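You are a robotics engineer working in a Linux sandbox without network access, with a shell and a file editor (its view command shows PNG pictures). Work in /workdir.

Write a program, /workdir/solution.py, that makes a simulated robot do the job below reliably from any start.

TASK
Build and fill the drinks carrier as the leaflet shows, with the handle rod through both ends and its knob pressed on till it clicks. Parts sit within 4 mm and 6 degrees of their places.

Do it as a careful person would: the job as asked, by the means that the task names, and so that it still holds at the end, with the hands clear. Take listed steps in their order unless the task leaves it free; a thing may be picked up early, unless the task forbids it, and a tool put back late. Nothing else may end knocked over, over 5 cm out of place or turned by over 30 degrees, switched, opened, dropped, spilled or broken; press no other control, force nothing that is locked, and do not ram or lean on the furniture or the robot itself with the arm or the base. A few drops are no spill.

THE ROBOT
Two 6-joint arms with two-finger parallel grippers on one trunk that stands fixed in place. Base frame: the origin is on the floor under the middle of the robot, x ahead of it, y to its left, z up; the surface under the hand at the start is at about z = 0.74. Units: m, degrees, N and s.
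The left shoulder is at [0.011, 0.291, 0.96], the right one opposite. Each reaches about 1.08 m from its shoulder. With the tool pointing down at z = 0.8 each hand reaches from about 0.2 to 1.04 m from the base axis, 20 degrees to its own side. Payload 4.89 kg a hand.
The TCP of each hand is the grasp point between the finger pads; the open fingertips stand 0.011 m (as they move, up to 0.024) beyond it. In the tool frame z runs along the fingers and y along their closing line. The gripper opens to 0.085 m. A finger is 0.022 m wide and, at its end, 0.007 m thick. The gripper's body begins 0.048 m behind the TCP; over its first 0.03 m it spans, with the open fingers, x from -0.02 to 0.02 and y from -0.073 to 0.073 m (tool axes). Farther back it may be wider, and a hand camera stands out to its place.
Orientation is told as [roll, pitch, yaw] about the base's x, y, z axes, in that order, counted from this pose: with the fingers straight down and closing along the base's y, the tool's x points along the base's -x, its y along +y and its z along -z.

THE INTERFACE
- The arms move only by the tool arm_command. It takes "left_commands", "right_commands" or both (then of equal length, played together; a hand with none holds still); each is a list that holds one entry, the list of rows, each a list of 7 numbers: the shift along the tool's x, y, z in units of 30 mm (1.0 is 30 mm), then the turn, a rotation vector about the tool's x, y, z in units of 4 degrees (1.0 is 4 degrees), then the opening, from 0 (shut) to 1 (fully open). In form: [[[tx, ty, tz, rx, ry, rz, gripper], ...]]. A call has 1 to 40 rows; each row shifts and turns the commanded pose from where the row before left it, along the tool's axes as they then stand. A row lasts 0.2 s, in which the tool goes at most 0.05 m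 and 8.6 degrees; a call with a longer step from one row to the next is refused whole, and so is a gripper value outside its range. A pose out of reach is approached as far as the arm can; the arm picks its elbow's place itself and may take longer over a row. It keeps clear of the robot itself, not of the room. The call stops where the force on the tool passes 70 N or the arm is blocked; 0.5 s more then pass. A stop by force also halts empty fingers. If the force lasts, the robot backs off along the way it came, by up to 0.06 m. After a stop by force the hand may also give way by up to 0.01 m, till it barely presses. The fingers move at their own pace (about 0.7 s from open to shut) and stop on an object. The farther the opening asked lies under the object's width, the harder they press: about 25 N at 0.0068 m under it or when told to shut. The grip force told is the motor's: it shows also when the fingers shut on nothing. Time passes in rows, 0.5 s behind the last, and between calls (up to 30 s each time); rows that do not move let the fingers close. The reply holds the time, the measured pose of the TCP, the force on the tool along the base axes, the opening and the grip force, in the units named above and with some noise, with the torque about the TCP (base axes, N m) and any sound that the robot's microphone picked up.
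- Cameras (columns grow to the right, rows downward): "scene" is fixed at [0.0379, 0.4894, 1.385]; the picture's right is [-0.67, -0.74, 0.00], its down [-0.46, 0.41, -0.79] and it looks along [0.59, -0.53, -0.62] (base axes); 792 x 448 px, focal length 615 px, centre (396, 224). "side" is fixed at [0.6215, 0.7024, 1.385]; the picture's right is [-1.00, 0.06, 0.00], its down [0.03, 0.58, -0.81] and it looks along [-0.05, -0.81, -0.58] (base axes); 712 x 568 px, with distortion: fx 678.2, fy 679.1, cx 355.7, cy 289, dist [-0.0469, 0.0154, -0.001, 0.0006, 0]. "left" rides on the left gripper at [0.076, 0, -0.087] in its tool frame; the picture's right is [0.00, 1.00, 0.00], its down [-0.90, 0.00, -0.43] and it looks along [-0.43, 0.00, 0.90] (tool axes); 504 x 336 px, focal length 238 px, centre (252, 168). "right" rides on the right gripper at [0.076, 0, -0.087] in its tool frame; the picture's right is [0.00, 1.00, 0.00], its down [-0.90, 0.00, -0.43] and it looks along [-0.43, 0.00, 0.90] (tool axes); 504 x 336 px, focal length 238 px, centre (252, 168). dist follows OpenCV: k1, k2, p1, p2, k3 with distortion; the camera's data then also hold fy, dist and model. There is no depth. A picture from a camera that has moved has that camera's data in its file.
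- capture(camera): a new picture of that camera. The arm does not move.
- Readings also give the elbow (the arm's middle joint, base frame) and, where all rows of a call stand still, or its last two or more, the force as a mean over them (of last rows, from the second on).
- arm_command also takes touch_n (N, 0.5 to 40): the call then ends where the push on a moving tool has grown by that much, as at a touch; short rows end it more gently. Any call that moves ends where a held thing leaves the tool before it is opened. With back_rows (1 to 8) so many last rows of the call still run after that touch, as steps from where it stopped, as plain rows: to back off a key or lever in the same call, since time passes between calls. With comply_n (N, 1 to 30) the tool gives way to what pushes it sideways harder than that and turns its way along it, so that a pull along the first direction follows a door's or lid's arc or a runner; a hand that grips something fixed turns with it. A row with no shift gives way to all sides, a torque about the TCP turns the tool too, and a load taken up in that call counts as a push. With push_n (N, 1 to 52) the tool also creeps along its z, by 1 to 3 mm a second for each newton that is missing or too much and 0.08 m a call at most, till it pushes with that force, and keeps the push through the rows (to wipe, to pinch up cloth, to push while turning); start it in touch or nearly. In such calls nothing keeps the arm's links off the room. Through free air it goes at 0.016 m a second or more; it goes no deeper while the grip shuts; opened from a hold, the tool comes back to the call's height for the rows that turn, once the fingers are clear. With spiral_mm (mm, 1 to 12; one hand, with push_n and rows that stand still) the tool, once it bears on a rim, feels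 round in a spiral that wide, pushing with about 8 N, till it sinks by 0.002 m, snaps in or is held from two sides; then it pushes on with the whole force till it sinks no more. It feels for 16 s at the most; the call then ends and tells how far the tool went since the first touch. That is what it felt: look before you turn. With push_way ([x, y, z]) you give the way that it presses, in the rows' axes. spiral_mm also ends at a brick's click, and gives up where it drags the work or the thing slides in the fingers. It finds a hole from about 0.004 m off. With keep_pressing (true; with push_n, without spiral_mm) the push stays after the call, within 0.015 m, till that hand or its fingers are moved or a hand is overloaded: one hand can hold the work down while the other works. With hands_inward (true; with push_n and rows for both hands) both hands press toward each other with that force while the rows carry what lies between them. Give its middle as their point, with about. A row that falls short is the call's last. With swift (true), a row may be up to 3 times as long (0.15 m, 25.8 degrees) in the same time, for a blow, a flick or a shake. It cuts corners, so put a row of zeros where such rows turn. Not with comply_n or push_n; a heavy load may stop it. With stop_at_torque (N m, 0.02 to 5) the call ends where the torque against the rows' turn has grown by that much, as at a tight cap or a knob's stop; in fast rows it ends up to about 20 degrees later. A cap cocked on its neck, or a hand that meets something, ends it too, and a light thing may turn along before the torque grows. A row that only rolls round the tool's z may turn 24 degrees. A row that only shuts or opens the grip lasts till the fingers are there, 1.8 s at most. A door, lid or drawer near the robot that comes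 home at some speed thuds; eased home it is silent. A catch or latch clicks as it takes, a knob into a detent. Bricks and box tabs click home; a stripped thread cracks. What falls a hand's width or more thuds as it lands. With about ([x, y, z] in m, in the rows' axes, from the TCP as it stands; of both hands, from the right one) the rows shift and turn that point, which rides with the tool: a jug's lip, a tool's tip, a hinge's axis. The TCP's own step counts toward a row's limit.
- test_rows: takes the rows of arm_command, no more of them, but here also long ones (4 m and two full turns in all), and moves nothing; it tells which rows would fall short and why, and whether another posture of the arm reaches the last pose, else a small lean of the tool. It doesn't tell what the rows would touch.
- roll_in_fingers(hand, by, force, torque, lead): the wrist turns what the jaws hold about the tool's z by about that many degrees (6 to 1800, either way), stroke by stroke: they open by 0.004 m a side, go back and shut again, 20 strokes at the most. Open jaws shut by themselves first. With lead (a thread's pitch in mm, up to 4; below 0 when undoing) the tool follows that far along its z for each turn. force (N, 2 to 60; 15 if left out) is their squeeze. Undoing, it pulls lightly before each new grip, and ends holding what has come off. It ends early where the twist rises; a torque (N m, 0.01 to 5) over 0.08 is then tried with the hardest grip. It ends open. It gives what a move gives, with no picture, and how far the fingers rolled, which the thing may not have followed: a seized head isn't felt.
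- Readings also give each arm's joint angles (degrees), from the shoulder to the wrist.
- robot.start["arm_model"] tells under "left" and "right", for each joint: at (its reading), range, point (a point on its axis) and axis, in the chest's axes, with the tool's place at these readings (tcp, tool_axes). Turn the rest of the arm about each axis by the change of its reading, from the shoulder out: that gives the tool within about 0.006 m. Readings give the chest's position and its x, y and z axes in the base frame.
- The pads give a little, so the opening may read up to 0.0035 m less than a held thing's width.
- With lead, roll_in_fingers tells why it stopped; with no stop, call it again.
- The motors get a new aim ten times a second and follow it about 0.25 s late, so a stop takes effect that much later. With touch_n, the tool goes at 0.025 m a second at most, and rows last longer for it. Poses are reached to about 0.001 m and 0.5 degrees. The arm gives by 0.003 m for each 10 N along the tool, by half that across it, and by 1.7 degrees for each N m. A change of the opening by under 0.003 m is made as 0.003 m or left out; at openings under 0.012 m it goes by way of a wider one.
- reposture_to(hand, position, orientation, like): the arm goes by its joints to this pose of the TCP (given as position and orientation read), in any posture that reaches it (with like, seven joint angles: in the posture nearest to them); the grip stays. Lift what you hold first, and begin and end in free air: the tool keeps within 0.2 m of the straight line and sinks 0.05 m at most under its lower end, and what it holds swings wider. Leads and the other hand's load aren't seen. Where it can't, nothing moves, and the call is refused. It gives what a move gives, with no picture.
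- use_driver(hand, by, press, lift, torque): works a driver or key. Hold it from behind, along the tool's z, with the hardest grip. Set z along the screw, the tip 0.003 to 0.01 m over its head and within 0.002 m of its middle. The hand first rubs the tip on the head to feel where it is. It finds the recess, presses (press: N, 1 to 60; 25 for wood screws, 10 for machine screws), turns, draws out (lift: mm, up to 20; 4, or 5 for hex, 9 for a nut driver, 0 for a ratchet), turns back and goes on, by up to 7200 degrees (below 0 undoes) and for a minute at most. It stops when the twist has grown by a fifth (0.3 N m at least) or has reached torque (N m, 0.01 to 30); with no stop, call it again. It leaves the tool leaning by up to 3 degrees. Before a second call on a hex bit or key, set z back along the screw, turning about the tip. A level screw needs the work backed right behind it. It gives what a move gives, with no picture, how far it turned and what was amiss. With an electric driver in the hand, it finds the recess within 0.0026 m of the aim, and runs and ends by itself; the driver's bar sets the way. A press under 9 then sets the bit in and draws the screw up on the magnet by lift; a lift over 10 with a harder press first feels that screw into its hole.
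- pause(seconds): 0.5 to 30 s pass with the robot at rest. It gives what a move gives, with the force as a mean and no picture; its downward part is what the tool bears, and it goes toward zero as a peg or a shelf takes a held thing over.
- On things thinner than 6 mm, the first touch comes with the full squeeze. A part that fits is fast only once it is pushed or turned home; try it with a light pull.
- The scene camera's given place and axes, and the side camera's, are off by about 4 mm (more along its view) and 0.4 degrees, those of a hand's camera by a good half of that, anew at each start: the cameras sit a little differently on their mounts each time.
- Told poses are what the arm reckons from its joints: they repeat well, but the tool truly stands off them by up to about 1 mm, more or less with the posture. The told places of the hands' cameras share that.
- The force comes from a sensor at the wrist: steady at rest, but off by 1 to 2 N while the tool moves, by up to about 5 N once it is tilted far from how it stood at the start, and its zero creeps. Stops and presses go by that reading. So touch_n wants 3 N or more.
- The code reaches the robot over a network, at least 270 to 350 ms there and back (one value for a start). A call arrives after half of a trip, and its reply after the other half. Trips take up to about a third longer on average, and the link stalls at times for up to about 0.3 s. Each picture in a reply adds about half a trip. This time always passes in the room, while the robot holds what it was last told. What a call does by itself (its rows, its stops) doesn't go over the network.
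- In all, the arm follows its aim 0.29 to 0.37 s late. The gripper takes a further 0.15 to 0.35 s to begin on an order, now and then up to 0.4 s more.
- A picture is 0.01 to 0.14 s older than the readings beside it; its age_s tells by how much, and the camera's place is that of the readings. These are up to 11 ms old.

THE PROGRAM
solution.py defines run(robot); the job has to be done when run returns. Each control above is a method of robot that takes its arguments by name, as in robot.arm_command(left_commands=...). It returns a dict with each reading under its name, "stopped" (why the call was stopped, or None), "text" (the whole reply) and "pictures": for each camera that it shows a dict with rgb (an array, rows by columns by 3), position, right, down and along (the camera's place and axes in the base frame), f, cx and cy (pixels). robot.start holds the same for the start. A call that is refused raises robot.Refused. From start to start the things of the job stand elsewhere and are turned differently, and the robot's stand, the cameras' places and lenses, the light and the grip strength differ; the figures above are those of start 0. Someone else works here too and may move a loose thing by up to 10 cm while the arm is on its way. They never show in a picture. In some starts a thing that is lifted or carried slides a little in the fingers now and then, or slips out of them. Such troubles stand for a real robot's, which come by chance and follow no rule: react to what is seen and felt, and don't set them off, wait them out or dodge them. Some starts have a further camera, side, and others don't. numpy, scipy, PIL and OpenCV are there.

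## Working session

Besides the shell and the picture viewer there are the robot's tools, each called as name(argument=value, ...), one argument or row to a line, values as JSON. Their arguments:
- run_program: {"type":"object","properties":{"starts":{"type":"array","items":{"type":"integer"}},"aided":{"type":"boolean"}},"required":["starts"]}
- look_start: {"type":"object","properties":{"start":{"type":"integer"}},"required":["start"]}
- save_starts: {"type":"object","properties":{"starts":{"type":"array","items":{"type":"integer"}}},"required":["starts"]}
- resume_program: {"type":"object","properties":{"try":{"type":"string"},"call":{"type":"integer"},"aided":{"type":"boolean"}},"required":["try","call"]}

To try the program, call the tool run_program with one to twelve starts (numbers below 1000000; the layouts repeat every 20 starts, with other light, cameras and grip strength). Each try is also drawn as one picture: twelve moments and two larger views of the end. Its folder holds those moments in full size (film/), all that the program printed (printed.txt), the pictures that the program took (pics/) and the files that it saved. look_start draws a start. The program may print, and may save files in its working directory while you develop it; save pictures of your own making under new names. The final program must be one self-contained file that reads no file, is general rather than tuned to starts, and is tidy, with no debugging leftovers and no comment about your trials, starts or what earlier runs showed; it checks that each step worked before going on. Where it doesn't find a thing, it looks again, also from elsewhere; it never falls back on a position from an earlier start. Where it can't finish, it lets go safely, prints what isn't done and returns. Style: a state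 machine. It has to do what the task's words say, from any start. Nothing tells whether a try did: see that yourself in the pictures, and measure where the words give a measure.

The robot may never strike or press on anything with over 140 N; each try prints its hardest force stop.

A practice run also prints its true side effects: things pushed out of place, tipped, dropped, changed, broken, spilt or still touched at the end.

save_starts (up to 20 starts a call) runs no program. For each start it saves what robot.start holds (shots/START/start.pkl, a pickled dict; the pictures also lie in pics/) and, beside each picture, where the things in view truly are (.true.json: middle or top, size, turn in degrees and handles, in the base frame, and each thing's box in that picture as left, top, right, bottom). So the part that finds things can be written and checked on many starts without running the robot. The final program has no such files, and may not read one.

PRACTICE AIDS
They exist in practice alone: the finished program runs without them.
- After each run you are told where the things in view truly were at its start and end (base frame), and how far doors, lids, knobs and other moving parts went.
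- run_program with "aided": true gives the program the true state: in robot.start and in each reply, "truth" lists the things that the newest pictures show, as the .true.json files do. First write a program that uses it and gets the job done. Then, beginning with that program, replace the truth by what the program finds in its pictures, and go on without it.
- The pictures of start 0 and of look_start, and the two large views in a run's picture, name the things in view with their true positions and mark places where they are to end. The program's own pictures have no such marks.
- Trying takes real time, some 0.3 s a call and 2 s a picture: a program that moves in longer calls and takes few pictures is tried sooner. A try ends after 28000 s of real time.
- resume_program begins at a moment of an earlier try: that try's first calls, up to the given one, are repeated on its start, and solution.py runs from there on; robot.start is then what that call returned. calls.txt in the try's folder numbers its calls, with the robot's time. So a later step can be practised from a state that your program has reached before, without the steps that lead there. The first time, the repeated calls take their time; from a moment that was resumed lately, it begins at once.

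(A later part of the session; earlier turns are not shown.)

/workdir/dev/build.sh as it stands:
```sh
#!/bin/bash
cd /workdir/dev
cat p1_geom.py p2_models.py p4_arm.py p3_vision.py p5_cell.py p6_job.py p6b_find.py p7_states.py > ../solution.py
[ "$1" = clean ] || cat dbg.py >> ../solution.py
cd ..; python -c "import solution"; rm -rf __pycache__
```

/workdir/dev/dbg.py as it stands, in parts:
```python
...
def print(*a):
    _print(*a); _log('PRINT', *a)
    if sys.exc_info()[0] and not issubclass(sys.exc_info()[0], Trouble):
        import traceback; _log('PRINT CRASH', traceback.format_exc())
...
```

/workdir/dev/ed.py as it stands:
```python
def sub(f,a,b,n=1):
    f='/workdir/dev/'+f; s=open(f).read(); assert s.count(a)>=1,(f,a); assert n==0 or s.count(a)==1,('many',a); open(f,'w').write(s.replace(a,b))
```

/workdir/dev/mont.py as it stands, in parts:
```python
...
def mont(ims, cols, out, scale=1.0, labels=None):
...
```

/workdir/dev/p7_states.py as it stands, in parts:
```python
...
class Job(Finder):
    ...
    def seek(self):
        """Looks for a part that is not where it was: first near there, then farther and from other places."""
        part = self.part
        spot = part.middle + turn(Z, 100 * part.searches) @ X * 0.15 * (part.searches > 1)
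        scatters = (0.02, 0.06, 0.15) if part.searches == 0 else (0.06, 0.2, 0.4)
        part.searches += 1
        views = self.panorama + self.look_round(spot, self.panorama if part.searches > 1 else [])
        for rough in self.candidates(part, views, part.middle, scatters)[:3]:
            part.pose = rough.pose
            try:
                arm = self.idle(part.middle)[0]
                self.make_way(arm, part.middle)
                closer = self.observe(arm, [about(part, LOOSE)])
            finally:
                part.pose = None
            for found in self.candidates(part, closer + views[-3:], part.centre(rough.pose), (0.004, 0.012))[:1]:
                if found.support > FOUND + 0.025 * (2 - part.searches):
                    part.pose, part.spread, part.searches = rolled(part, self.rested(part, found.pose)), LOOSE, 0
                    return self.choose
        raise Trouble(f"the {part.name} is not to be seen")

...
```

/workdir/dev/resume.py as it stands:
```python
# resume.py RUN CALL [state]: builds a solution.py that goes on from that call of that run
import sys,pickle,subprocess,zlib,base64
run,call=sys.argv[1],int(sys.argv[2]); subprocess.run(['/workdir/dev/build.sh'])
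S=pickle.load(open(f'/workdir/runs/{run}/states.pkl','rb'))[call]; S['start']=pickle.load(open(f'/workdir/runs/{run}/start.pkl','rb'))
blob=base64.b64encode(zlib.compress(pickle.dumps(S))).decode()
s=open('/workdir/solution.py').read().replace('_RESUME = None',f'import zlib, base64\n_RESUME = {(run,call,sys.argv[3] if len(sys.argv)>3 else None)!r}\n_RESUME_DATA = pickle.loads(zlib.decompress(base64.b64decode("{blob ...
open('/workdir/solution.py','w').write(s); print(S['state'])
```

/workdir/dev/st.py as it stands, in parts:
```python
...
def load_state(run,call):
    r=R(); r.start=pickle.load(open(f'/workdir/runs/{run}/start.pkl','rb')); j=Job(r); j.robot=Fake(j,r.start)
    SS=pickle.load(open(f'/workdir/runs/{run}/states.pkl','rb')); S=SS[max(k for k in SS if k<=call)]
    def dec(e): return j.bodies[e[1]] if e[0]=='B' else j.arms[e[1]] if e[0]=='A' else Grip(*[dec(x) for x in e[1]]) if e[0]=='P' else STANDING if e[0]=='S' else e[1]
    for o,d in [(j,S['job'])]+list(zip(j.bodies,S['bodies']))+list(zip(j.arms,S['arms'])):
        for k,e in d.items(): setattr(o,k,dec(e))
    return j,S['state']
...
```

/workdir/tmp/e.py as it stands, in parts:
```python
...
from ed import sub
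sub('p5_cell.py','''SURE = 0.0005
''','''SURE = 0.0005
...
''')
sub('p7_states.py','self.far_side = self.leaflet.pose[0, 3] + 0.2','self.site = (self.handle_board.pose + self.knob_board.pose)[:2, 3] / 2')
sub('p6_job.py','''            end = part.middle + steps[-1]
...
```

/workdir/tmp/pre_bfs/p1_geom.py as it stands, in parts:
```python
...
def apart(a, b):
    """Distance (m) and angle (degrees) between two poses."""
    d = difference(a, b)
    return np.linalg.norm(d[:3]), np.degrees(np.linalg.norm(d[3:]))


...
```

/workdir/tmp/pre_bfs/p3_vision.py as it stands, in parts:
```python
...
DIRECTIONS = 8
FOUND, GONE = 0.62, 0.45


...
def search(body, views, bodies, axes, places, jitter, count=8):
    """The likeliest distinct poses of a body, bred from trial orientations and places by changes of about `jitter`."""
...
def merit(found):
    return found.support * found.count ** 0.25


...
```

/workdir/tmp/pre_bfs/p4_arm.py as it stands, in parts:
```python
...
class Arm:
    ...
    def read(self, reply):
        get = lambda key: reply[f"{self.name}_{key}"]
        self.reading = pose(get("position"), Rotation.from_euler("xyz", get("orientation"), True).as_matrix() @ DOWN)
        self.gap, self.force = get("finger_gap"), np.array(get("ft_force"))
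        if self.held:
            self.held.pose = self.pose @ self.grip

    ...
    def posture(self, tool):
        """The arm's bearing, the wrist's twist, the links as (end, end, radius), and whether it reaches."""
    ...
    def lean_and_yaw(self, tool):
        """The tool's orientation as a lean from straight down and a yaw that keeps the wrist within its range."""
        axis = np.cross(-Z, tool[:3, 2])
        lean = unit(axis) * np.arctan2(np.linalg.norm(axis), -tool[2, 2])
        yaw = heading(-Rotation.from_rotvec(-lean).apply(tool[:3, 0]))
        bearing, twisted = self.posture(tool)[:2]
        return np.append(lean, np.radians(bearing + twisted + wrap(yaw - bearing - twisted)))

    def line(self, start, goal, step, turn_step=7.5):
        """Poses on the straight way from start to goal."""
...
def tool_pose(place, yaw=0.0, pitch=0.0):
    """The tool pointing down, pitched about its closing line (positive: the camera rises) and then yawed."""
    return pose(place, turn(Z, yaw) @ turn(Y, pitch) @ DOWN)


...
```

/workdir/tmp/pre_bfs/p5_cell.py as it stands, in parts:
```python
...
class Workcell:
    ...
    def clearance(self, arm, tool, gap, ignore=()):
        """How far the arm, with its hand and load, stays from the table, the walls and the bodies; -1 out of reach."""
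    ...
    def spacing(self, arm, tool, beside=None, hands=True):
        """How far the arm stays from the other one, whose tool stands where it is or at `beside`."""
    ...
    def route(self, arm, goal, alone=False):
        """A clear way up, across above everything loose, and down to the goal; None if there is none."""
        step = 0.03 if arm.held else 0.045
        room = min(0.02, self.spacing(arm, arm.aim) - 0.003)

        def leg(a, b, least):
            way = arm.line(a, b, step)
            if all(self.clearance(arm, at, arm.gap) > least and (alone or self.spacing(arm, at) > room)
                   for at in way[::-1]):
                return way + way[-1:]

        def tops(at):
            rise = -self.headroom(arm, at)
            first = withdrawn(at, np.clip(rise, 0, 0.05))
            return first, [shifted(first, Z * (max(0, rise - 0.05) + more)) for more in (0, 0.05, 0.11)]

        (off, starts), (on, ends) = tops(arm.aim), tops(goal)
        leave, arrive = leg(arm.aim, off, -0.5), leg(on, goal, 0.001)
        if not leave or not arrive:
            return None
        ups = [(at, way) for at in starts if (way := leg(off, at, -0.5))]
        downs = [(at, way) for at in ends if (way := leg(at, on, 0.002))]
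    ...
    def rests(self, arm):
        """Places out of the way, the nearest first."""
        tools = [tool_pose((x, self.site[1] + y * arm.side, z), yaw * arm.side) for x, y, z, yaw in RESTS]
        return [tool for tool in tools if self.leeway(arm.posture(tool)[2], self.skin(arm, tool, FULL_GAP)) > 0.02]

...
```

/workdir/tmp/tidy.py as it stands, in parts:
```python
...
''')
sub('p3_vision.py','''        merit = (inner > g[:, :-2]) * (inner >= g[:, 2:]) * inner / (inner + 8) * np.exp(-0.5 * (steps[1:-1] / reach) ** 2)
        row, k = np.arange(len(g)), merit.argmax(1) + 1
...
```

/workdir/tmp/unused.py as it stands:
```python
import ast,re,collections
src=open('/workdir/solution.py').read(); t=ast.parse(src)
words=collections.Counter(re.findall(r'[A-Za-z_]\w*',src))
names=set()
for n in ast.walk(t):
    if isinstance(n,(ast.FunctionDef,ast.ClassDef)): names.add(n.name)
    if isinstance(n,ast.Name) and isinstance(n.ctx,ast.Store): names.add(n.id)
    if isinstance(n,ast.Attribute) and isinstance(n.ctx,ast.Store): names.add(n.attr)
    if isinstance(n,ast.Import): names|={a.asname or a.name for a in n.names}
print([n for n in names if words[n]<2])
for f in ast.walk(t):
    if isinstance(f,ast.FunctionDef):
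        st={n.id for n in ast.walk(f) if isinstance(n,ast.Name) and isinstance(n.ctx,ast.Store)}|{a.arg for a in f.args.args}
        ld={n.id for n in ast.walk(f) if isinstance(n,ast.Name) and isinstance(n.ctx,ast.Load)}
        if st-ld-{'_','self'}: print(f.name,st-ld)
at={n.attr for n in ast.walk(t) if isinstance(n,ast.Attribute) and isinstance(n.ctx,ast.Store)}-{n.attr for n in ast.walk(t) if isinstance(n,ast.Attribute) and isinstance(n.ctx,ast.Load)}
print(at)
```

```bash
cd /workdir/dev; python - <<'E'
from ed import sub
sub('p7_states.py','''                if found.support > FOUND + 0.025 * (2 - part.searches):
''','''                if found.support > FOUND and merit(found) > CONVINCING:
''')
sub('p3_vision.py','FOUND, GONE = 0.62, 0.45\n','FOUND, GONE, CONVINCING = 0.62, 0.45, 2.9\n')
sub('p5_cell.py','''        room = min(0.02, self.spacing(arm, arm.aim) - 0.003)

        def leg(a, b, least):
            way = arm.line(a, b, step)
            if all(self.clearance(arm, at, arm.gap) > least and (alone or self.spacing(arm, at) > room)
                   for at in way[::-1]):
                return way + way[-1:]
''','''        room = min(0.02, self.spacing(arm, arm.aim) - 0.003)
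        stranded = not arm.posture(arm.aim)[3]

        def clear(at, least):
            escaping = stranded and apart(at, arm.aim)[0] < 0.15 and not arm.posture(at)[3]
            return (escaping or self.clearance(arm, at, arm.gap) > least) and (alone or self.spacing(arm, at) > room)

        def leg(a, b, least):
            way = arm.line(a, b, step)
            return way + way[-1:] if all(clear(at, least) for at in way[::-1]) else None
''')
E
cat > t_103.py <<'E'
from st import *
j,s=load_state('029_start103',883); a=j.arms[1]; print(a.aim[:3,3],np.degrees(a.lean_and_yaw(a.aim)),a.posture(a.aim)[3])
for g in j.rests(a)+[tool_pose((.52,-.22,1.2),0,25)]:
    w=j.route(a,g); print(w and len(w))
E
python t_103.py
python - <<'E'
import glob,re
for f in sorted(glob.glob('/workdir/runs/0*/log.txt')):
    L=open(f).read().splitlines()
    for i,l in enumerate(L):
        if 'slipped out' in l and not any('INJECTED' in x for x in L[max(0,i-7):i]):
            prev=[x for x in L[:i] if re.search(r'\] (GRASP|CARRY|ALIGN|INSERT|HAND_OVER|PUT_DOWN|PRESS|BACK_ROD)',x)][-2:]
            tr=[x.split('truth')[1] for x in L[max(0,i-4):i+3] if 'truth' in x][-1:]
            print(f.split('/')[-2],l[:90],'|',[p[:32] for p in prev],tr)
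E
grep -H "slipped" /workdir/runs/02[01]*/printed.txt
```

```text
[ 0.624 -0.315  0.976] [ 29.373  50.015  -0.    -29.988] False
13
11
13
11
008_start8 [43 98s] PRINT the short divider slipped out of the fingers | [] [' short divider [0.611, -0.25, 0.779] yaw -87.0 tilt 0']
008_start8 [58 130s] PRINT the short divider slipped out of the fingers | ['[57 126s] CARRY short divider cp'] [' short divider [0.475, -0.098, 0.743] yaw -11.0 tilt 90']
011_start0 [110 257s] PRINT the zobo bottle slipped out of the fingers | ['[94 216s] ALIGN long divider 2 c', '[97 220s] INSERT long divider  c'] [' zobo bottle [0.574, 0.101, 0.81] yaw -134.0 tilt 0']
011_start4 [45 106s] PRINT the short divider slipped out of the fingers | ['[44 104s] CARRY short divider  c'] [' short divider [0.64, -0.12, 0.779] yaw -87.0 tilt 13']
011_start7 [224 486s] PRINT the kunu bottle slipped out of the fingers | ['[204 451s] ALIGN kunu bottle 2 c', '[209 457s] INSERT kunu bottle  c'] [' kunu bottle [0.492, -0.322, 0.81] yaw -116.0 tilt 0']
014_start13 [78 170s] PRINT the long divider slipped out of the fingers | ['[60 125s] INSERT short divider  ', '[76 161s] CARRY long divider  cp'] [' long divider [0.713, 0.099, 0.743] yaw -111.0 tilt 90']
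016_start103 [46 111s] PRINT grasp: the short divider slipped out of the fingers | ['[37 90s] GRASP short divider  cp'] []
019_start112 [252 625s] PRINT grasp: the zobo bottle slipped out of the fingers | ['[219 556s] GRASP zobo bottle  cp', '[243 607s] GRASP zobo bottle  cp'] [' zobo bottle [0.52, 0.322, 0.81] yaw 170.0 tilt 0']
019_start112 [380 904s] PRINT carry: the kunu bottle slipped out of the fingers | ['[372 885s] GRASP kunu bottle  cp', '[379 902s] CARRY kunu bottle lef'] [' kunu bottle [0.516, -0.101, 0.81] yaw 123.0 tilt 0']
022_start128 [184 425s] PRINT carry: the zobo bottle slipped out of the fingers | ['[174 400s] GRASP zobo bottle  cp', '[183 423s] CARRY zobo bottle lef'] [' zobo bottle [0.465, 0.25, 0.85] yaw -37.0 tilt 0']
022_start137 [57 140s] PRINT carry: the short divider slipped out of the fingers | ['[37 90s] GRASP short divider  cp', '[55 128s] CARRY short divider ri'] [' short divider [0.728, 0.02, 0.743] yaw 73.0 tilt 90']
023_start137 [47 117s] PRINT carry: the short divider slipped out of the fingers | ['[37 91s] GRASP short divider  cp', '[46 113s] CARRY short divider ri'] [' short divider [0.558, -0.118, 0.779] yaw -97.0 tilt 0']
023_start137 [144 357s] PRINT carry: the long divider slipped out of the fingers | ['[133 327s] GRASP long divider  c', '[142 347s] CARRY long divider le'] [' long divider [0.58, 0.227, 0.759] yaw -7.0 tilt 112']
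029_start110 [144 330s] PRINT insert: the long divider slipped out of the fingers | ['[140 322s] ALIGN long divider 2 ', '[143 326s] INSERT long divider  '] [' long divider [0.551, 0.012, 0.82] yaw -56.0 tilt 9']
029_start110 [216 542s] PRINT carry: the zobo bottle slipped out of the fingers | ['[207 516s] GRASP zobo bottle  cp', '[215 540s] CARRY zobo bottle lef'] [' zobo bottle [0.502, 0.286, 0.804] yaw 114.0 tilt 51']
029_start110 [1159 3459s] PRINT put_down: the end knob slipped out of the fingers | ['[1158 3454s] HAND_OVER end knob ', '[1158 3454s] PUT_DOWN end knob  '] [' knob board [0.418, -0.17, 0.783] yaw -158.0 tilt 17']
/workdir/runs/020_start208/printed.txt:grasp: the kunu bottle slipped out of the fingers
/workdir/runs/020_start214/printed.txt:carry: the short divider slipped out of the fingers
/workdir/runs/021_start220/printed.txt:carry: the long divider slipped out of the fingers
/workdir/runs/021_start221/printed.txt:carry: the short divider slipped out of the fingers
/workdir/runs/021_start221/printed.txt:grasp: the zobo bottle slipped out of the fingers
```

```bash
cd /workdir/dev; python resume.py 029_start115 274; rm -f ../log.txt; sed -n 272,277p ../runs/029_start115/calls.txt | cut -c1-120
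```

```text
recover
272 777.7 s arm_command
273 779.9 s arm_command
274 781.9 s arm_command
275 783.9 s arm_command
276 786.7 s arm_command
277 787.0 s capture
```

resume_program(
  try="029_start115",
  call=274,
  aided=true,
)

```text
start 115: the program ran to its end; ended at 1615 s after 342 calls; force stops 0; side effects: none; picture: runs/030_start115/film.png
truly, at the start (base frame, m): drinks carrier middle [0.434, 0.015, 0.824], turned 2.0 degrees; short divider middle [0.58, -0.204, 0.779], turned -86.0 degrees; long divider middle [0.535, 0.288, 0.779], turned -100.0 degrees; zobo bottle middle [0.431, 0.4, 0.81], turned -84.0 degrees; zobo bottle middle [0.457, 0.265, 0.81], turned 42.0 degrees; kunu bottle middle [0.476, -0.164, 0.81], turned -86.0 degrees; kunu bottle middle [0.431, -0.265, 0.81], turned 149.0 degrees; handle rod middle [0.327, 0.327, 0.771], turned -10.0 degrees; end knob middle [0.366, -0.19, 0.771], turned 4.0 degrees; knob board middle [0.47, -0.212, 0.753], turned -86.0 degrees; handle board middle [0.427, 0.308, 0.754], turned -100.0 degrees; carrier leaflet middle [0.773, 0.283, 0.873], turned -76.0 degrees
truly, at the end (base frame, m): drinks carrier middle [0.434, 0.015, 0.824], turned 2.0 degrees; short divider middle [0.434, 0.016, 0.778], turned -88.0 degrees; long divider middle [0.433, 0.015, 0.778], turned 2.0 degrees; zobo bottle middle [0.469, 0.05, 0.809], turned -140.0 degrees; zobo bottle middle [0.398, -0.02, 0.809], turned 150.0 degrees; kunu bottle middle [0.472, -0.018, 0.809], turned -84.0 degrees; kunu bottle middle [0.396, 0.049, 0.809], turned -176.0 degrees; handle rod middle [0.432, 0.015, 0.889], turned 92.0 degrees; end knob middle [0.526, 0.018, 0.889], turned 92.0 degrees; handle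 board middle [0.427, 0.308, 0.754], turned -100.0 degrees; knob board middle [0.47, -0.212, 0.753], turned -86.0 degrees
The carrier is built and filled.
```

```bash
cd /workdir/dev; ./build.sh clean; awk 'length>120' ../solution.py; python ../tmp/unused.py; wc -l ../solution.py; grep -c "_D\[\|pickle\|open(" ../solution.py; cp ../solution.py ../tmp/solution_v9.py; cat ends.py
```

```text
[]
set()
2087 ../solution.py
0
import re,sys,numpy as np
for line in sys.stdin:
    if not line.strip(): continue
    tag=line.split()[0]
    T=[(n.strip(),np.array(eval(c)),float(a)) for n,c,a in re.findall(r'([a-z ]+) middle (\[[^\]]*\]), turned ([-\d.]+)',line)]
    c,yaw=T[0][1],np.radians(T[0][2]); R=np.array([[np.cos(yaw),np.sin(yaw),0],[-np.sin(yaw),np.cos(yaw),0],[0,0,1]])
    out=[]
    for n,p,a in T[1:]:
        q=R@(p-c*[1,1,0]); da=(a-T[0][2]+45)%90-45
        if 'divider' in n: want=[0,0,.778]
        elif 'zobo' in n: s=np.sign(q[0]); want=[.037*s,.034*s,.809]
        elif 'kunu' in n: s=np.sign(q[0]); want=[.037*s,-.034*s,.809]
        elif 'rod' in n: k=[np.sign((R@(p2-c))[0]) for n2,p2,_ in T if n2=='end knob'][0]; want=[-.003*k,0,.890]
        elif n=='end knob': want=[.091*k,0,.890]
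        else: continue
        out.append(f"{n.split()[0]} {1000*np.linalg.norm(q-want):.1f}"+('' if 'bottle' in n else f'/{da:.0f}d'))
    print(tag,' '.join(out))
```

run_program(
  starts=[227,229,230,231,232,235,238,240,242,245],
)

```text
start 227: the program ran to its end; ended at 1014 s after 493 calls; force stops 0; side effects: none; picture: runs/031_start227/film.png
truly, at the start (base frame, m): drinks carrier middle [0.48, 0.031, 0.824], turned -144.0 degrees; short divider middle [0.579, -0.246, 0.779], turned -96.0 degrees; long divider middle [0.583, 0.283, 0.779], turned -87.0 degrees; zobo bottle middle [0.514, 0.35, 0.81], turned -9.0 degrees; zobo bottle middle [0.52, 0.237, 0.81], turned 114.0 degrees; kunu bottle middle [0.447, -0.196, 0.81], turned -153.0 degrees; kunu bottle middle [0.492, -0.32, 0.81], turned -120.0 degrees; handle rod middle [0.373, 0.272, 0.771], turned 3.0 degrees; end knob middle [0.371, -0.195, 0.771], turned -5.0 degrees; handle board middle [0.474, 0.276, 0.754], turned -87.0 degrees; knob board middle [0.47, -0.235, 0.753], turned -96.0 degrees; carrier leaflet middle [0.789, 0.252, 0.873], turned -103.0 degrees
truly, at the end (base frame, m): drinks carrier middle [0.474, 0.026, 0.824], turned -143.0 degrees; short divider middle [0.474, 0.026, 0.778], turned 127.0 degrees; long divider middle [0.474, 0.026, 0.778], turned 37.0 degrees; zobo bottle middle [0.464, -0.022, 0.809], turned -6.0 degrees; zobo bottle middle [0.483, 0.074, 0.809], turned 121.0 degrees; kunu bottle middle [0.523, 0.02, 0.809], turned -115.0 degrees; kunu bottle middle [0.425, 0.032, 0.809], turned -88.0 degrees; handle rod middle [0.475, 0.027, 0.889], turned -53.0 degrees; end knob middle [0.4, -0.029, 0.889], turned -53.0 degrees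; knob board middle [0.47, -0.235, 0.753], turned -96.0 degrees; handle board middle [0.474, 0.276, 0.754], turned -87.0 degrees
The carrier is built and filled.

start 229: the program ran to its end; ended at 1074 s after 467 calls; force stops 0; side effects: none; picture: runs/031_start229/film.png
truly, at the start (base frame, m): drinks carrier middle [0.53, -0.094, 0.824], turned 179.0 degrees; short divider middle [0.61, -0.334, 0.779], turned -84.0 degrees; long divider middle [0.565, 0.163, 0.779], turned -87.0 degrees; zobo bottle middle [0.497, 0.219, 0.81], turned 164.0 degrees; zobo bottle middle [0.483, 0.126, 0.81], turned 80.0 degrees; kunu bottle middle [0.506, -0.296, 0.81], turned -84.0 degrees; kunu bottle middle [0.52, -0.428, 0.81], turned 119.0 degrees; handle rod middle [0.354, 0.152, 0.771], turned 3.0 degrees; end knob middle [0.396, -0.325, 0.771], turned 6.0 degrees; knob board middle [0.5, -0.345, 0.753], turned -84.0 degrees; handle board middle [0.455, 0.157, 0.754], turned -87.0 degrees; carrier leaflet middle [0.841, 0.106, 0.873], turned -102.0 degrees
truly, at the end (base frame, m): drinks carrier middle [0.53, -0.094, 0.824], turned 179.0 degrees; short divider middle [0.53, -0.094, 0.778], turned 89.0 degrees; long divider middle [0.529, -0.094, 0.778], turned -1.0 degrees; zobo bottle middle [0.493, -0.127, 0.809], turned 134.0 degrees; zobo bottle middle [0.568, -0.061, 0.809], turned 83.0 degrees; kunu bottle middle [0.568, -0.128, 0.809], turned -57.0 degrees; kunu bottle middle [0.494, -0.059, 0.809], turned 178.0 degrees; handle rod middle [0.528, -0.094, 0.889], turned 89.0 degrees; end knob middle [0.622, -0.096, 0.889], turned 89.0 degrees; handle board middle [0.455, 0.157, 0.754], turned -87.0 degrees; knob board middle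 [0.498, -0.345, 0.753], turned -84.0 degrees
fetch: the end knob is not where it was
The carrier is built and filled.

start 230: the program ran to its end; ended at 913 s after 404 calls; force stops 0; side effects: none; picture: runs/031_start230/film.png
truly, at the start (base frame, m): drinks carrier middle [0.555, 0.014, 0.824], turned -51.0 degrees; short divider middle [0.682, -0.241, 0.779], turned -91.0 degrees; long divider middle [0.653, 0.266, 0.779], turned -87.0 degrees; zobo bottle middle [0.538, 0.329, 0.81], turned -165.0 degrees; zobo bottle middle [0.507, 0.23, 0.81], turned 121.0 degrees; kunu bottle middle [0.57, -0.212, 0.81], turned -105.0 degrees; kunu bottle middle [0.538, -0.332, 0.81], turned -153.0 degrees; handle rod middle [0.443, 0.254, 0.771], turned 3.0 degrees; end knob middle [0.47, -0.208, 0.771], turned 0.0 degrees; knob board middle [0.572, -0.24, 0.753], turned -91.0 degrees; handle board middle [0.544, 0.259, 0.754], turned -87.0 degrees; carrier leaflet middle [0.866, 0.167, 0.873], turned -81.0 degrees
truly, at the end (base frame, m): drinks carrier middle [0.556, 0.014, 0.824], turned -51.0 degrees; short divider middle [0.556, 0.014, 0.778], turned -142.0 degrees; long divider middle [0.556, 0.014, 0.778], turned -51.0 degrees; zobo bottle middle [0.605, 0.006, 0.809], turned 141.0 degrees; zobo bottle middle [0.506, 0.021, 0.809], turned 70.0 degrees; kunu bottle middle [0.553, -0.036, 0.809], turned -128.0 degrees; kunu bottle middle [0.559, 0.065, 0.809], turned -173.0 degrees; handle rod middle [0.553, 0.017, 0.889], turned 39.0 degrees; end knob middle [0.612, -0.057, 0.889], turned 39.0 degrees
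The carrier is built and filled.

start 231: the program ran to its end; ended at 896 s after 413 calls; force stops 0; side effects: none; picture: runs/031_start231/film.png
truly, at the start (base frame, m): drinks carrier middle [0.523, 0.123, 0.824], turned 39.0 degrees; short divider middle [0.595, -0.14, 0.779], turned -90.0 degrees; long divider middle [0.591, 0.36, 0.779], turned -91.0 degrees; zobo bottle middle [0.481, 0.446, 0.81], turned -34.0 degrees; zobo bottle middle [0.439, 0.335, 0.81], turned 79.0 degrees; kunu bottle middle [0.509, -0.131, 0.81], turned 76.0 degrees; kunu bottle middle [0.454, -0.217, 0.81], turned 27.0 degrees; handle rod middle [0.38, 0.366, 0.771], turned -1.0 degrees; end knob middle [0.383, -0.11, 0.771], turned 0.0 degrees; handle board middle [0.481, 0.362, 0.754], turned -91.0 degrees; carrier leaflet middle [0.792, 0.282, 0.873], turned -92.0 degrees; knob board middle [0.485, -0.14, 0.753], turned -90.0 degrees
truly, at the end (base frame, m): drinks carrier middle [0.522, 0.122, 0.824], turned 39.0 degrees; short divider middle [0.523, 0.122, 0.778], turned -51.0 degrees; long divider middle [0.523, 0.122, 0.778], turned 39.0 degrees; zobo bottle middle [0.529, 0.172, 0.809], turned -57.0 degrees; zobo bottle middle [0.514, 0.071, 0.809], turned 87.0 degrees; kunu bottle middle [0.473, 0.125, 0.809], turned 87.0 degrees; kunu bottle middle [0.572, 0.119, 0.809], turned 61.0 degrees; handle rod middle [0.524, 0.123, 0.889], turned -51.0 degrees; end knob middle [0.451, 0.064, 0.889], turned -51.0 degrees; handle board middle [0.481, 0.362, 0.754], turned -91.0 degrees; knob board middle [0.485, -0.14, 0.753], turned -90.0 degrees
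The carrier is built and filled.

start 232: the program ran to its end; ended at 1238 s after 521 calls; force stops 0; side effects: none; picture: runs/031_start232/film.png
truly, at the start (base frame, m): drinks carrier middle [0.491, 0.117, 0.824], turned -91.0 degrees; short divider middle [0.59, -0.141, 0.779], turned -87.0 degrees; long divider middle [0.584, 0.363, 0.779], turned -90.0 degrees; zobo bottle middle [0.442, 0.373, 0.81], turned -140.0 degrees; zobo bottle middle [0.522, 0.329, 0.81], turned 176.0 degrees; kunu bottle middle [0.52, -0.097, 0.81], turned 129.0 degrees; kunu bottle middle [0.522, -0.189, 0.81], turned -110.0 degrees; handle rod middle [0.373, 0.365, 0.771], turned 0.0 degrees; end knob middle [0.376, -0.122, 0.771], turned 3.0 degrees; carrier leaflet middle [0.77, 0.331, 0.873], turned -83.0 degrees; handle board middle [0.474, 0.364, 0.754], turned -90.0 degrees; knob board middle [0.48, -0.146, 0.753], turned -87.0 degrees
truly, at the end (base frame, m): drinks carrier middle [0.491, 0.117, 0.824], turned -90.0 degrees; short divider middle [0.492, 0.116, 0.778], turned 0.0 degrees; long divider middle [0.491, 0.117, 0.778], turned -90.0 degrees; zobo bottle middle [0.458, 0.154, 0.809], turned 132.0 degrees; zobo bottle middle [0.525, 0.077, 0.809], turned 92.0 degrees; kunu bottle middle [0.525, 0.154, 0.809], turned 106.0 degrees; kunu bottle middle [0.456, 0.08, 0.809], turned -17.0 degrees; handle rod middle [0.491, 0.119, 0.889], turned 1.0 degrees; end knob middle [0.491, 0.025, 0.889], turned 0.0 degrees; handle board middle [0.457, 0.362, 0.754], turned -88.0 degrees; knob board middle [0.48, -0.146, 0.753], turned -87.0 degrees
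carry: the long divider slipped out of the fingers
grasp: the fingers missed the long divider
The carrier is built and filled.

start 235: the program ran to its end; ended at 994 s after 453 calls; force stops 0; side effects: none; picture: runs/031_start235/film.png
truly, at the start (base frame, m): drinks carrier middle [0.434, 0.015, 0.824], turned 2.0 degrees; short divider middle [0.58, -0.204, 0.779], turned -86.0 degrees; long divider middle [0.535, 0.288, 0.779], turned -100.0 degrees; zobo bottle middle [0.431, 0.4, 0.81], turned -84.0 degrees; zobo bottle middle [0.457, 0.265, 0.81], turned 42.0 degrees; kunu bottle middle [0.476, -0.164, 0.81], turned -86.0 degrees; kunu bottle middle [0.431, -0.265, 0.81], turned 149.0 degrees; handle rod middle [0.327, 0.327, 0.771], turned -10.0 degrees; end knob middle [0.366, -0.19, 0.771], turned 4.0 degrees; carrier leaflet middle [0.773, 0.283, 0.873], turned -76.0 degrees; handle board middle [0.427, 0.308, 0.754], turned -100.0 degrees; knob board middle [0.47, -0.212, 0.753], turned -86.0 degrees
truly, at the end (base frame, m): drinks carrier middle [0.542, 0.016, 0.824], turned 1.0 degrees; short divider middle [0.543, 0.016, 0.778], turned -89.0 degrees; long divider middle [0.542, 0.016, 0.778], turned 1.0 degrees; zobo bottle middle [0.506, -0.019, 0.809], turned -143.0 degrees; zobo bottle middle [0.579, 0.05, 0.809], turned 14.0 degrees; kunu bottle middle [0.579, -0.017, 0.809], turned -57.0 degrees; kunu bottle middle [0.504, 0.05, 0.809], turned 180.0 degrees; handle rod middle [0.54, 0.016, 0.889], turned 91.0 degrees; end knob middle [0.634, 0.017, 0.889], turned 91.0 degrees; handle board middle [0.427, 0.308, 0.754], turned -100.0 degrees; knob board middle [0.47, -0.212, 0.753], turned -86.0 degrees
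align: the carrier is not where it was
The carrier is built and filled.

start 238: the program ran to its end; ended at 1229 s after 515 calls; force stops 0; side effects: none; picture: runs/031_start238/film.png
truly, at the start (base frame, m): drinks carrier middle [0.483, -0.093, 0.824], turned -68.0 degrees; short divider middle [0.523, -0.355, 0.779], turned -98.0 degrees; long divider middle [0.56, 0.187, 0.779], turned -80.0 degrees; zobo bottle middle [0.42, 0.24, 0.81], turned 165.0 degrees; zobo bottle middle [0.423, 0.139, 0.81], turned -164.0 degrees; kunu bottle middle [0.46, -0.313, 0.81], turned -102.0 degrees; kunu bottle middle [0.391, -0.421, 0.81], turned -39.0 degrees; handle rod middle [0.352, 0.15, 0.771], turned 10.0 degrees; end knob middle [0.317, -0.297, 0.771], turned -7.0 degrees; carrier leaflet middle [0.794, 0.115, 0.873], turned -92.0 degrees; knob board middle [0.414, -0.34, 0.753], turned -98.0 degrees; handle board middle [0.452, 0.167, 0.754], turned -80.0 degrees
truly, at the end (base frame, m): drinks carrier middle [0.483, -0.093, 0.824], turned -68.0 degrees; short divider middle [0.483, -0.093, 0.778], turned -158.0 degrees; long divider middle [0.484, -0.094, 0.778], turned -68.0 degrees; zobo bottle middle [0.528, -0.116, 0.809], turned 97.0 degrees; zobo bottle middle [0.439, -0.073, 0.809], turned 156.0 degrees; kunu bottle middle [0.466, -0.14, 0.809], turned -142.0 degrees; kunu bottle middle [0.501, -0.047, 0.809], turned -112.0 degrees; handle rod middle [0.482, -0.09, 0.889], turned 23.0 degrees; end knob middle [0.518, -0.177, 0.889], turned 22.0 degrees; knob board middle [0.414, -0.34, 0.753], turned -98.0 degrees; handle board middle [0.452, 0.167, 0.754], turned -80.0 degrees
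carry: the long divider slipped out of the fingers
carry: the kunu bottle slipped out of the fingers
The carrier is built and filled.

start 240: the program ran to its end; ended at 1425 s after 529 calls; force stops 0; side effects: none; picture: runs/031_start240/film.png
truly, at the start (base frame, m): drinks carrier middle [0.595, -0.074, 0.824], turned 175.0 degrees; short divider middle [0.714, -0.336, 0.779], turned -90.0 degrees; long divider middle [0.7, 0.153, 0.779], turned -93.0 degrees; zobo bottle middle [0.601, 0.235, 0.81], turned 38.0 degrees; zobo bottle middle [0.577, 0.108, 0.81], turned -137.0 degrees; kunu bottle middle [0.586, -0.314, 0.81], turned 76.0 degrees; kunu bottle middle [0.561, -0.423, 0.81], turned 57.0 degrees; handle rod middle [0.489, 0.163, 0.771], turned -3.0 degrees; end knob middle [0.501, -0.306, 0.771], turned 0.0 degrees; knob board middle [0.604, -0.336, 0.753], turned -90.0 degrees; handle board middle [0.59, 0.158, 0.754], turned -93.0 degrees
truly, at the end (base frame, m): drinks carrier middle [0.595, -0.074, 0.824], turned 175.0 degrees; short divider middle [0.714, -0.336, 0.779], turned -90.0 degrees; long divider middle [0.7, 0.153, 0.779], turned -93.0 degrees; zobo bottle middle [0.601, 0.235, 0.81], turned 38.0 degrees; zobo bottle middle [0.577, 0.108, 0.81], turned -137.0 degrees; kunu bottle middle [0.586, -0.314, 0.81], turned 76.0 degrees; kunu bottle middle [0.561, -0.423, 0.81], turned 57.0 degrees; handle rod middle [0.489, 0.163, 0.771], turned -3.0 degrees; end knob middle [0.501, -0.306, 0.771], turned 0.0 degrees; knob board middle [0.604, -0.336, 0.753], turned -90.0 degrees
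survey: the leaflet is not to be seen
survey: the leaflet is not to be seen
survey: the leaflet is not to be seen
survey: the leaflet is not to be seen
survey: the leaflet is not to be seen
survey: the leaflet is not to be seen
survey: the leaflet is not to be seen
survey: the leaflet is not to be seen
survey: the leaflet is not to be seen
survey: the leaflet is not to be seen
survey: the leaflet is not to be seen
survey: the leaflet is not to be seen
survey: the leaflet is not to be seen
survey: the leaflet is not to be seen
survey: the leaflet is not to be seen
survey: the leaflet is not to be seen
survey: the leaflet is not to be seen
survey: the leaflet is not to be seen
survey: the leaflet is not to be seen
survey: the leaflet is not to be seen
survey: the leaflet is not to be seen
survey: the leaflet is not to be seen
survey: the leaflet is not to be seen
survey: the leaflet is not to be seen
survey: the leaflet is not to be seen
survey: the leaflet is not to be seen
survey: the leaflet is not to be seen
survey: the leaflet is not to be seen
survey: the leaflet is not to be seen
survey: the leaflet is not to be seen
survey: the leaflet is not to be seen
Not done: short divider not built in; long divider not built in; zobo bottle not built in; zobo bottle not built in; kunu bottle not built in; kunu bottle not built in; handle rod not built in; end knob not built in.

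start 242: the program ran to its end; ended at 1468 s after 648 calls; force stops 0; side effects: none; picture: runs/031_start242/film.png
truly, at the start (base frame, m): drinks carrier middle [0.405, -0.042, 0.824], turned -107.0 degrees; short divider middle [0.48, -0.285, 0.779], turned -86.0 degrees; long divider middle [0.483, 0.223, 0.779], turned -87.0 degrees; zobo bottle middle [0.337, 0.274, 0.81], turned 60.0 degrees; zobo bottle middle [0.4, 0.169, 0.81], turned 49.0 degrees; kunu bottle middle [0.336, -0.256, 0.81], turned -171.0 degrees; kunu bottle middle [0.347, -0.372, 0.81], turned -154.0 degrees; handle rod middle [0.272, 0.212, 0.771], turned 3.0 degrees; end knob middle [0.267, -0.271, 0.771], turned 4.0 degrees; carrier leaflet middle [0.689, 0.182, 0.873], turned -85.0 degrees; handle board middle [0.373, 0.217, 0.754], turned -87.0 degrees; knob board middle [0.371, -0.293, 0.753], turned -86.0 degrees
truly, at the end (base frame, m): drinks carrier middle [0.407, -0.034, 0.824], turned -108.0 degrees; short divider middle [0.407, -0.034, 0.778], turned -18.0 degrees; long divider middle [0.407, -0.033, 0.778], turned -108.0 degrees; zobo bottle middle [0.429, -0.08, 0.809], turned -45.0 degrees; zobo bottle middle [0.385, 0.013, 0.809], turned -28.0 degrees; kunu bottle middle [0.364, -0.059, 0.809], turned -101.0 degrees; kunu bottle middle [0.452, -0.008, 0.809], turned -50.0 degrees; handle rod middle [0.408, -0.032, 0.889], turned 162.0 degrees; end knob middle [0.379, -0.121, 0.889], turned -18.0 degrees; handle board middle [0.373, 0.217, 0.754], turned -87.0 degrees; knob board middle [0.37, -0.294, 0.753], turned -86.0 degrees
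seek: the end knob is not to be seen
seek: the end knob is not to be seen
The carrier is built and filled.

start 245: the program ran to its end; ended at 964 s after 447 calls; force stops 0; side effects: none; picture: runs/031_start245/film.png
truly, at the start (base frame, m): drinks carrier middle [0.445, -0.084, 0.824], turned -175.0 degrees; short divider middle [0.569, -0.317, 0.779], turned -96.0 degrees; long divider middle [0.524, 0.251, 0.779], turned -80.0 degrees; zobo bottle middle [0.396, 0.286, 0.81], turned 26.0 degrees; zobo bottle middle [0.47, 0.194, 0.81], turned 119.0 degrees; kunu bottle middle [0.452, -0.267, 0.81], turned 132.0 degrees; kunu bottle middle [0.415, -0.351, 0.81], turned 74.0 degrees; handle rod middle [0.316, 0.214, 0.771], turned 10.0 degrees; end knob middle [0.361, -0.264, 0.771], turned -6.0 degrees; carrier leaflet middle [0.744, 0.158, 0.873], turned -88.0 degrees; knob board middle [0.459, -0.305, 0.753], turned -96.0 degrees; handle board middle [0.416, 0.231, 0.754], turned -80.0 degrees
truly, at the end (base frame, m): drinks carrier middle [0.445, -0.084, 0.824], turned -175.0 degrees; short divider middle [0.445, -0.085, 0.778], turned -85.0 degrees; long divider middle [0.445, -0.085, 0.778], turned 5.0 degrees; zobo bottle middle [0.411, -0.121, 0.809], turned -2.0 degrees; zobo bottle middle [0.48, -0.048, 0.809], turned 120.0 degrees; kunu bottle middle [0.484, -0.115, 0.809], turned 167.0 degrees; kunu bottle middle [0.406, -0.054, 0.809], turned 111.0 degrees; handle rod middle [0.442, -0.085, 0.889], turned 95.0 degrees; end knob middle [0.536, -0.077, 0.889], turned -85.0 degrees; handle board middle [0.416, 0.231, 0.754], turned -80.0 degrees; knob board middle [0.46, -0.305, 0.753], turned -96.0 degrees
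The carrier is built and filled.
```

```bash
cd /workdir; cmp solution.py tmp/solution_v9.py && echo same; ls runs/031_start240 runs/031_start240/pics | head -40; ls runs/031_start240/pics | wc -l; head -30 runs/031_start240/calls.txt; cat dev/mont.py; cat dev/t_survey.py; cat dev/base.py
```

```text
same
runs/031_start240:
calls.txt
film
film.png
pics
printed.txt
solution.py

runs/031_start240/pics:
000_left.json
000_left.png
000_right.json
000_right.png
000_scene.json
000_scene.png
000_side.json
000_side.png
002_left.json
002_left.png
004_right.json
004_right.png
007_left.json
007_left.png
010_right.json
010_right.png
014_left.json
014_left.png
018_left.json
018_left.png
022_left.json
022_left.png
025_left.json
025_left.png
027_right.json
027_right.png
030_left.json
030_left.png
032_right.json
032_right.png
036_left.json
442
1 2.1 s arm_command
2 2.6 s capture
3 5.0 s arm_command
4 5.5 s capture
5 8.0 s arm_command
6 8.5 s capture
7 11.1 s arm_command
8 11.5 s capture
9 24.7 s test_rows
10 27.9 s arm_command
11 28.4 s capture
12 28.9 s test_rows
13 35.3 s arm_command
14 35.8 s capture
15 36.5 s test_rows
16 45.5 s arm_command
17 45.9 s capture
18 56.4 s arm_command
19 56.8 s capture
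20 59.4 s arm_command
21 59.8 s capture
22 62.3 s arm_command
23 62.8 s capture
24 65.4 s arm_command
25 65.8 s capture
26 70.5 s test_rows
27 73.7 s arm_command
28 74.1 s capture
29 74.8 s test_rows
30 81.2 s arm_command
import cv2, numpy as np, pickle, sys
def mont(ims, cols, out, scale=1.0, labels=None):
    ims=[cv2.resize(i,None,fx=scale,fy=scale,interpolation=cv2.INTER_CUBIC if scale>1 else cv2.INTER_AREA) for i in ims]
    H=max(i.shape[0] for i in ims); W=max(i.shape[1] for i in ims)
    rows=(len(ims)+cols-1)//cols
    o=np.zeros((rows*H,cols*W,3),np.uint8)
    for k,i in enumerate(ims):
        i=np.ascontiguousarray(i)
        if labels: cv2.putText(i,str(labels[k]),(4,16),0,0.5,(255,0,255),1,cv2.LINE_AA)
        o[k//cols*H:k//cols*H+i.shape[0],k%cols*W:k%cols*W+i.shape[1]]=i
    cv2.imwrite(out,o[...,::-1],[1,92] if out.endswith('jpg') else [])
def load(run):
    S=pickle.load(open(f'/workdir/runs/{run}/shots.pkl','rb'))
    return S
def pic(s): return s['reply']['pictures'][s['cam']]
from t_plan import *
for s in map(int,sys.argv[1:]):
    arms,V,T=setup(s); V=V[:4]; j=job_of(s); true=[b.pose for b in j.bodies]; t0=time.process_time()
    for b in j.bodies[1:]: b.pose=None
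    j.overview=lambda: V; j.look_round=lambda *a: []; txt=''
    try: j.survey()
    except Trouble as e: txt+=str(e)
    for b in j.bodies[1:]:
        if b.pose is None: txt+=f' {b.name} NONE!!!'; continue
        e=min(np.linalg.norm((b.pose-t)[:2,3]) for o,t in zip(j.bodies,true) if o.name==b.name); f=fit([about(b,STANDING/4)],V,j.known())[0]
        txt+=f' {b.name[:2]} {1000*e:.0f}/{f.support:.2f}'+('!!!' if e>.008 else '')
    t1=time.process_time()-t0
    print(s,txt,f'{t1:.0f}s',[b.name for b in j.review(V,j.furniture+j.parts)],flush=True)
import sys,time,json; sys.path.insert(0,'/workdir/dev')
for _f in ('p1_geom','p2_models','p4_arm','p3_vision','p5_cell','p6_job','p6b_find','p7_states'): exec(compile(open(f'/workdir/dev/{_f}.py').read(),_f,'exec'))
from mont import *
np.set_printoptions(precision=3,suppress=True,linewidth=200)
def setup(s):
    S=load(f'00{5 if s<10 else 6}_start{s}'); st=pickle.load(open(f'/workdir/shots/{s}/start.pkl','rb'))
    arms={h:Arm(h,st) for h in('left','right')}; V=[]
    for x in S:
        for h in arms: arms[h].reading=x['tools'][h]
        V.append(View(pic(x),arms[x['cam']],list(arms.values())))
    T={}
    for x in S:
        for t in x['reply']['truth']: T.setdefault(t['name'],{})[tuple(t['centre'])]=t
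    return arms,V,{k:list(v.values()) for k,v in T.items()}
def draw(v,items,others=(),scale=1.0,gamma=.75):
    im=cv2.resize((255*(v.rgb/255.)**gamma).astype(np.uint8),None,fx=scale,fy=scale,interpolation=cv2.INTER_CUBIC)
    for body,at in items:
        P,uv,n=v.edges_of(body,at,others)
        if not len(P): continue
        off,w=v.match(uv,n,1.5)
        for p,ww,o in zip(uv,w,off): cv2.circle(im,tuple(np.round(((p+.5)*scale-.5)*16).astype(int).tolist()),12,(0,0,255) if ww>.2 and abs(o)<1 else (255,0,255),-1,cv2.LINE_AA,4)
    return im
```

View /workdir/runs/031_start240/film.png

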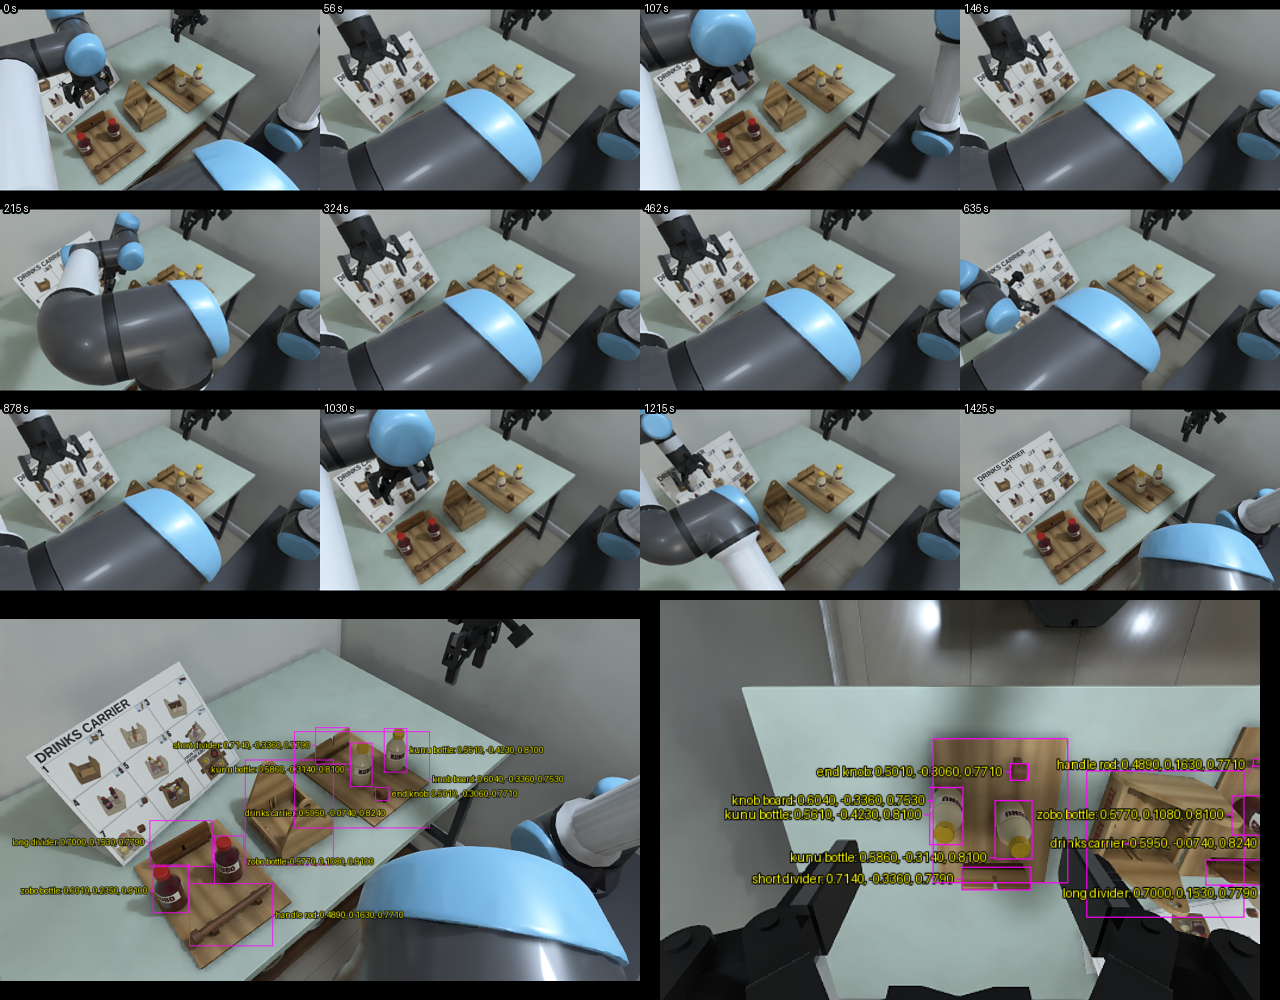

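```bash
cd /workdir/dev; cat ../runs/031_start240/pics/002_left.json; ls ../runs/031_start240/pics/*.png | sed -n 5,14p; python - <<'E'
from mont import *
import glob
fs=sorted(glob.glob('/workdir/runs/031_start240/pics/*.png'))[4:13]
mont([cv2.imread(f)[...,::-1] for f in fs],3,'/workdir/tmp/a.jpg',1.0,[f.split('/')[-1] for f in fs])
E
ls ../shots | head -50; ls ../shots/0
```

```text
{"position": [0.4888, 0.2192, 1.3116], "right": [-0.0008, 1.0, 0.0016], "down": [1.0, 0.0008, 0.0046], "along": [0.0046, 0.0016, -1.0], "f": 238.0, "cx": 252.0, "cy": 168.0, "age_s": 0.044}../runs/031_start240/pics/002_left.png
../runs/031_start240/pics/004_right.png
../runs/031_start240/pics/007_left.png
../runs/031_start240/pics/010_right.png
../runs/031_start240/pics/014_left.png
../runs/031_start240/pics/018_left.png
../runs/031_start240/pics/022_left.png
../runs/031_start240/pics/025_left.png
../runs/031_start240/pics/027_right.png
../runs/031_start240/pics/030_left.png
0
1
10
11
12
13
14
15
16
17
18
19
2
3
4
5
6
7
8
9
pics
start.pkl
```

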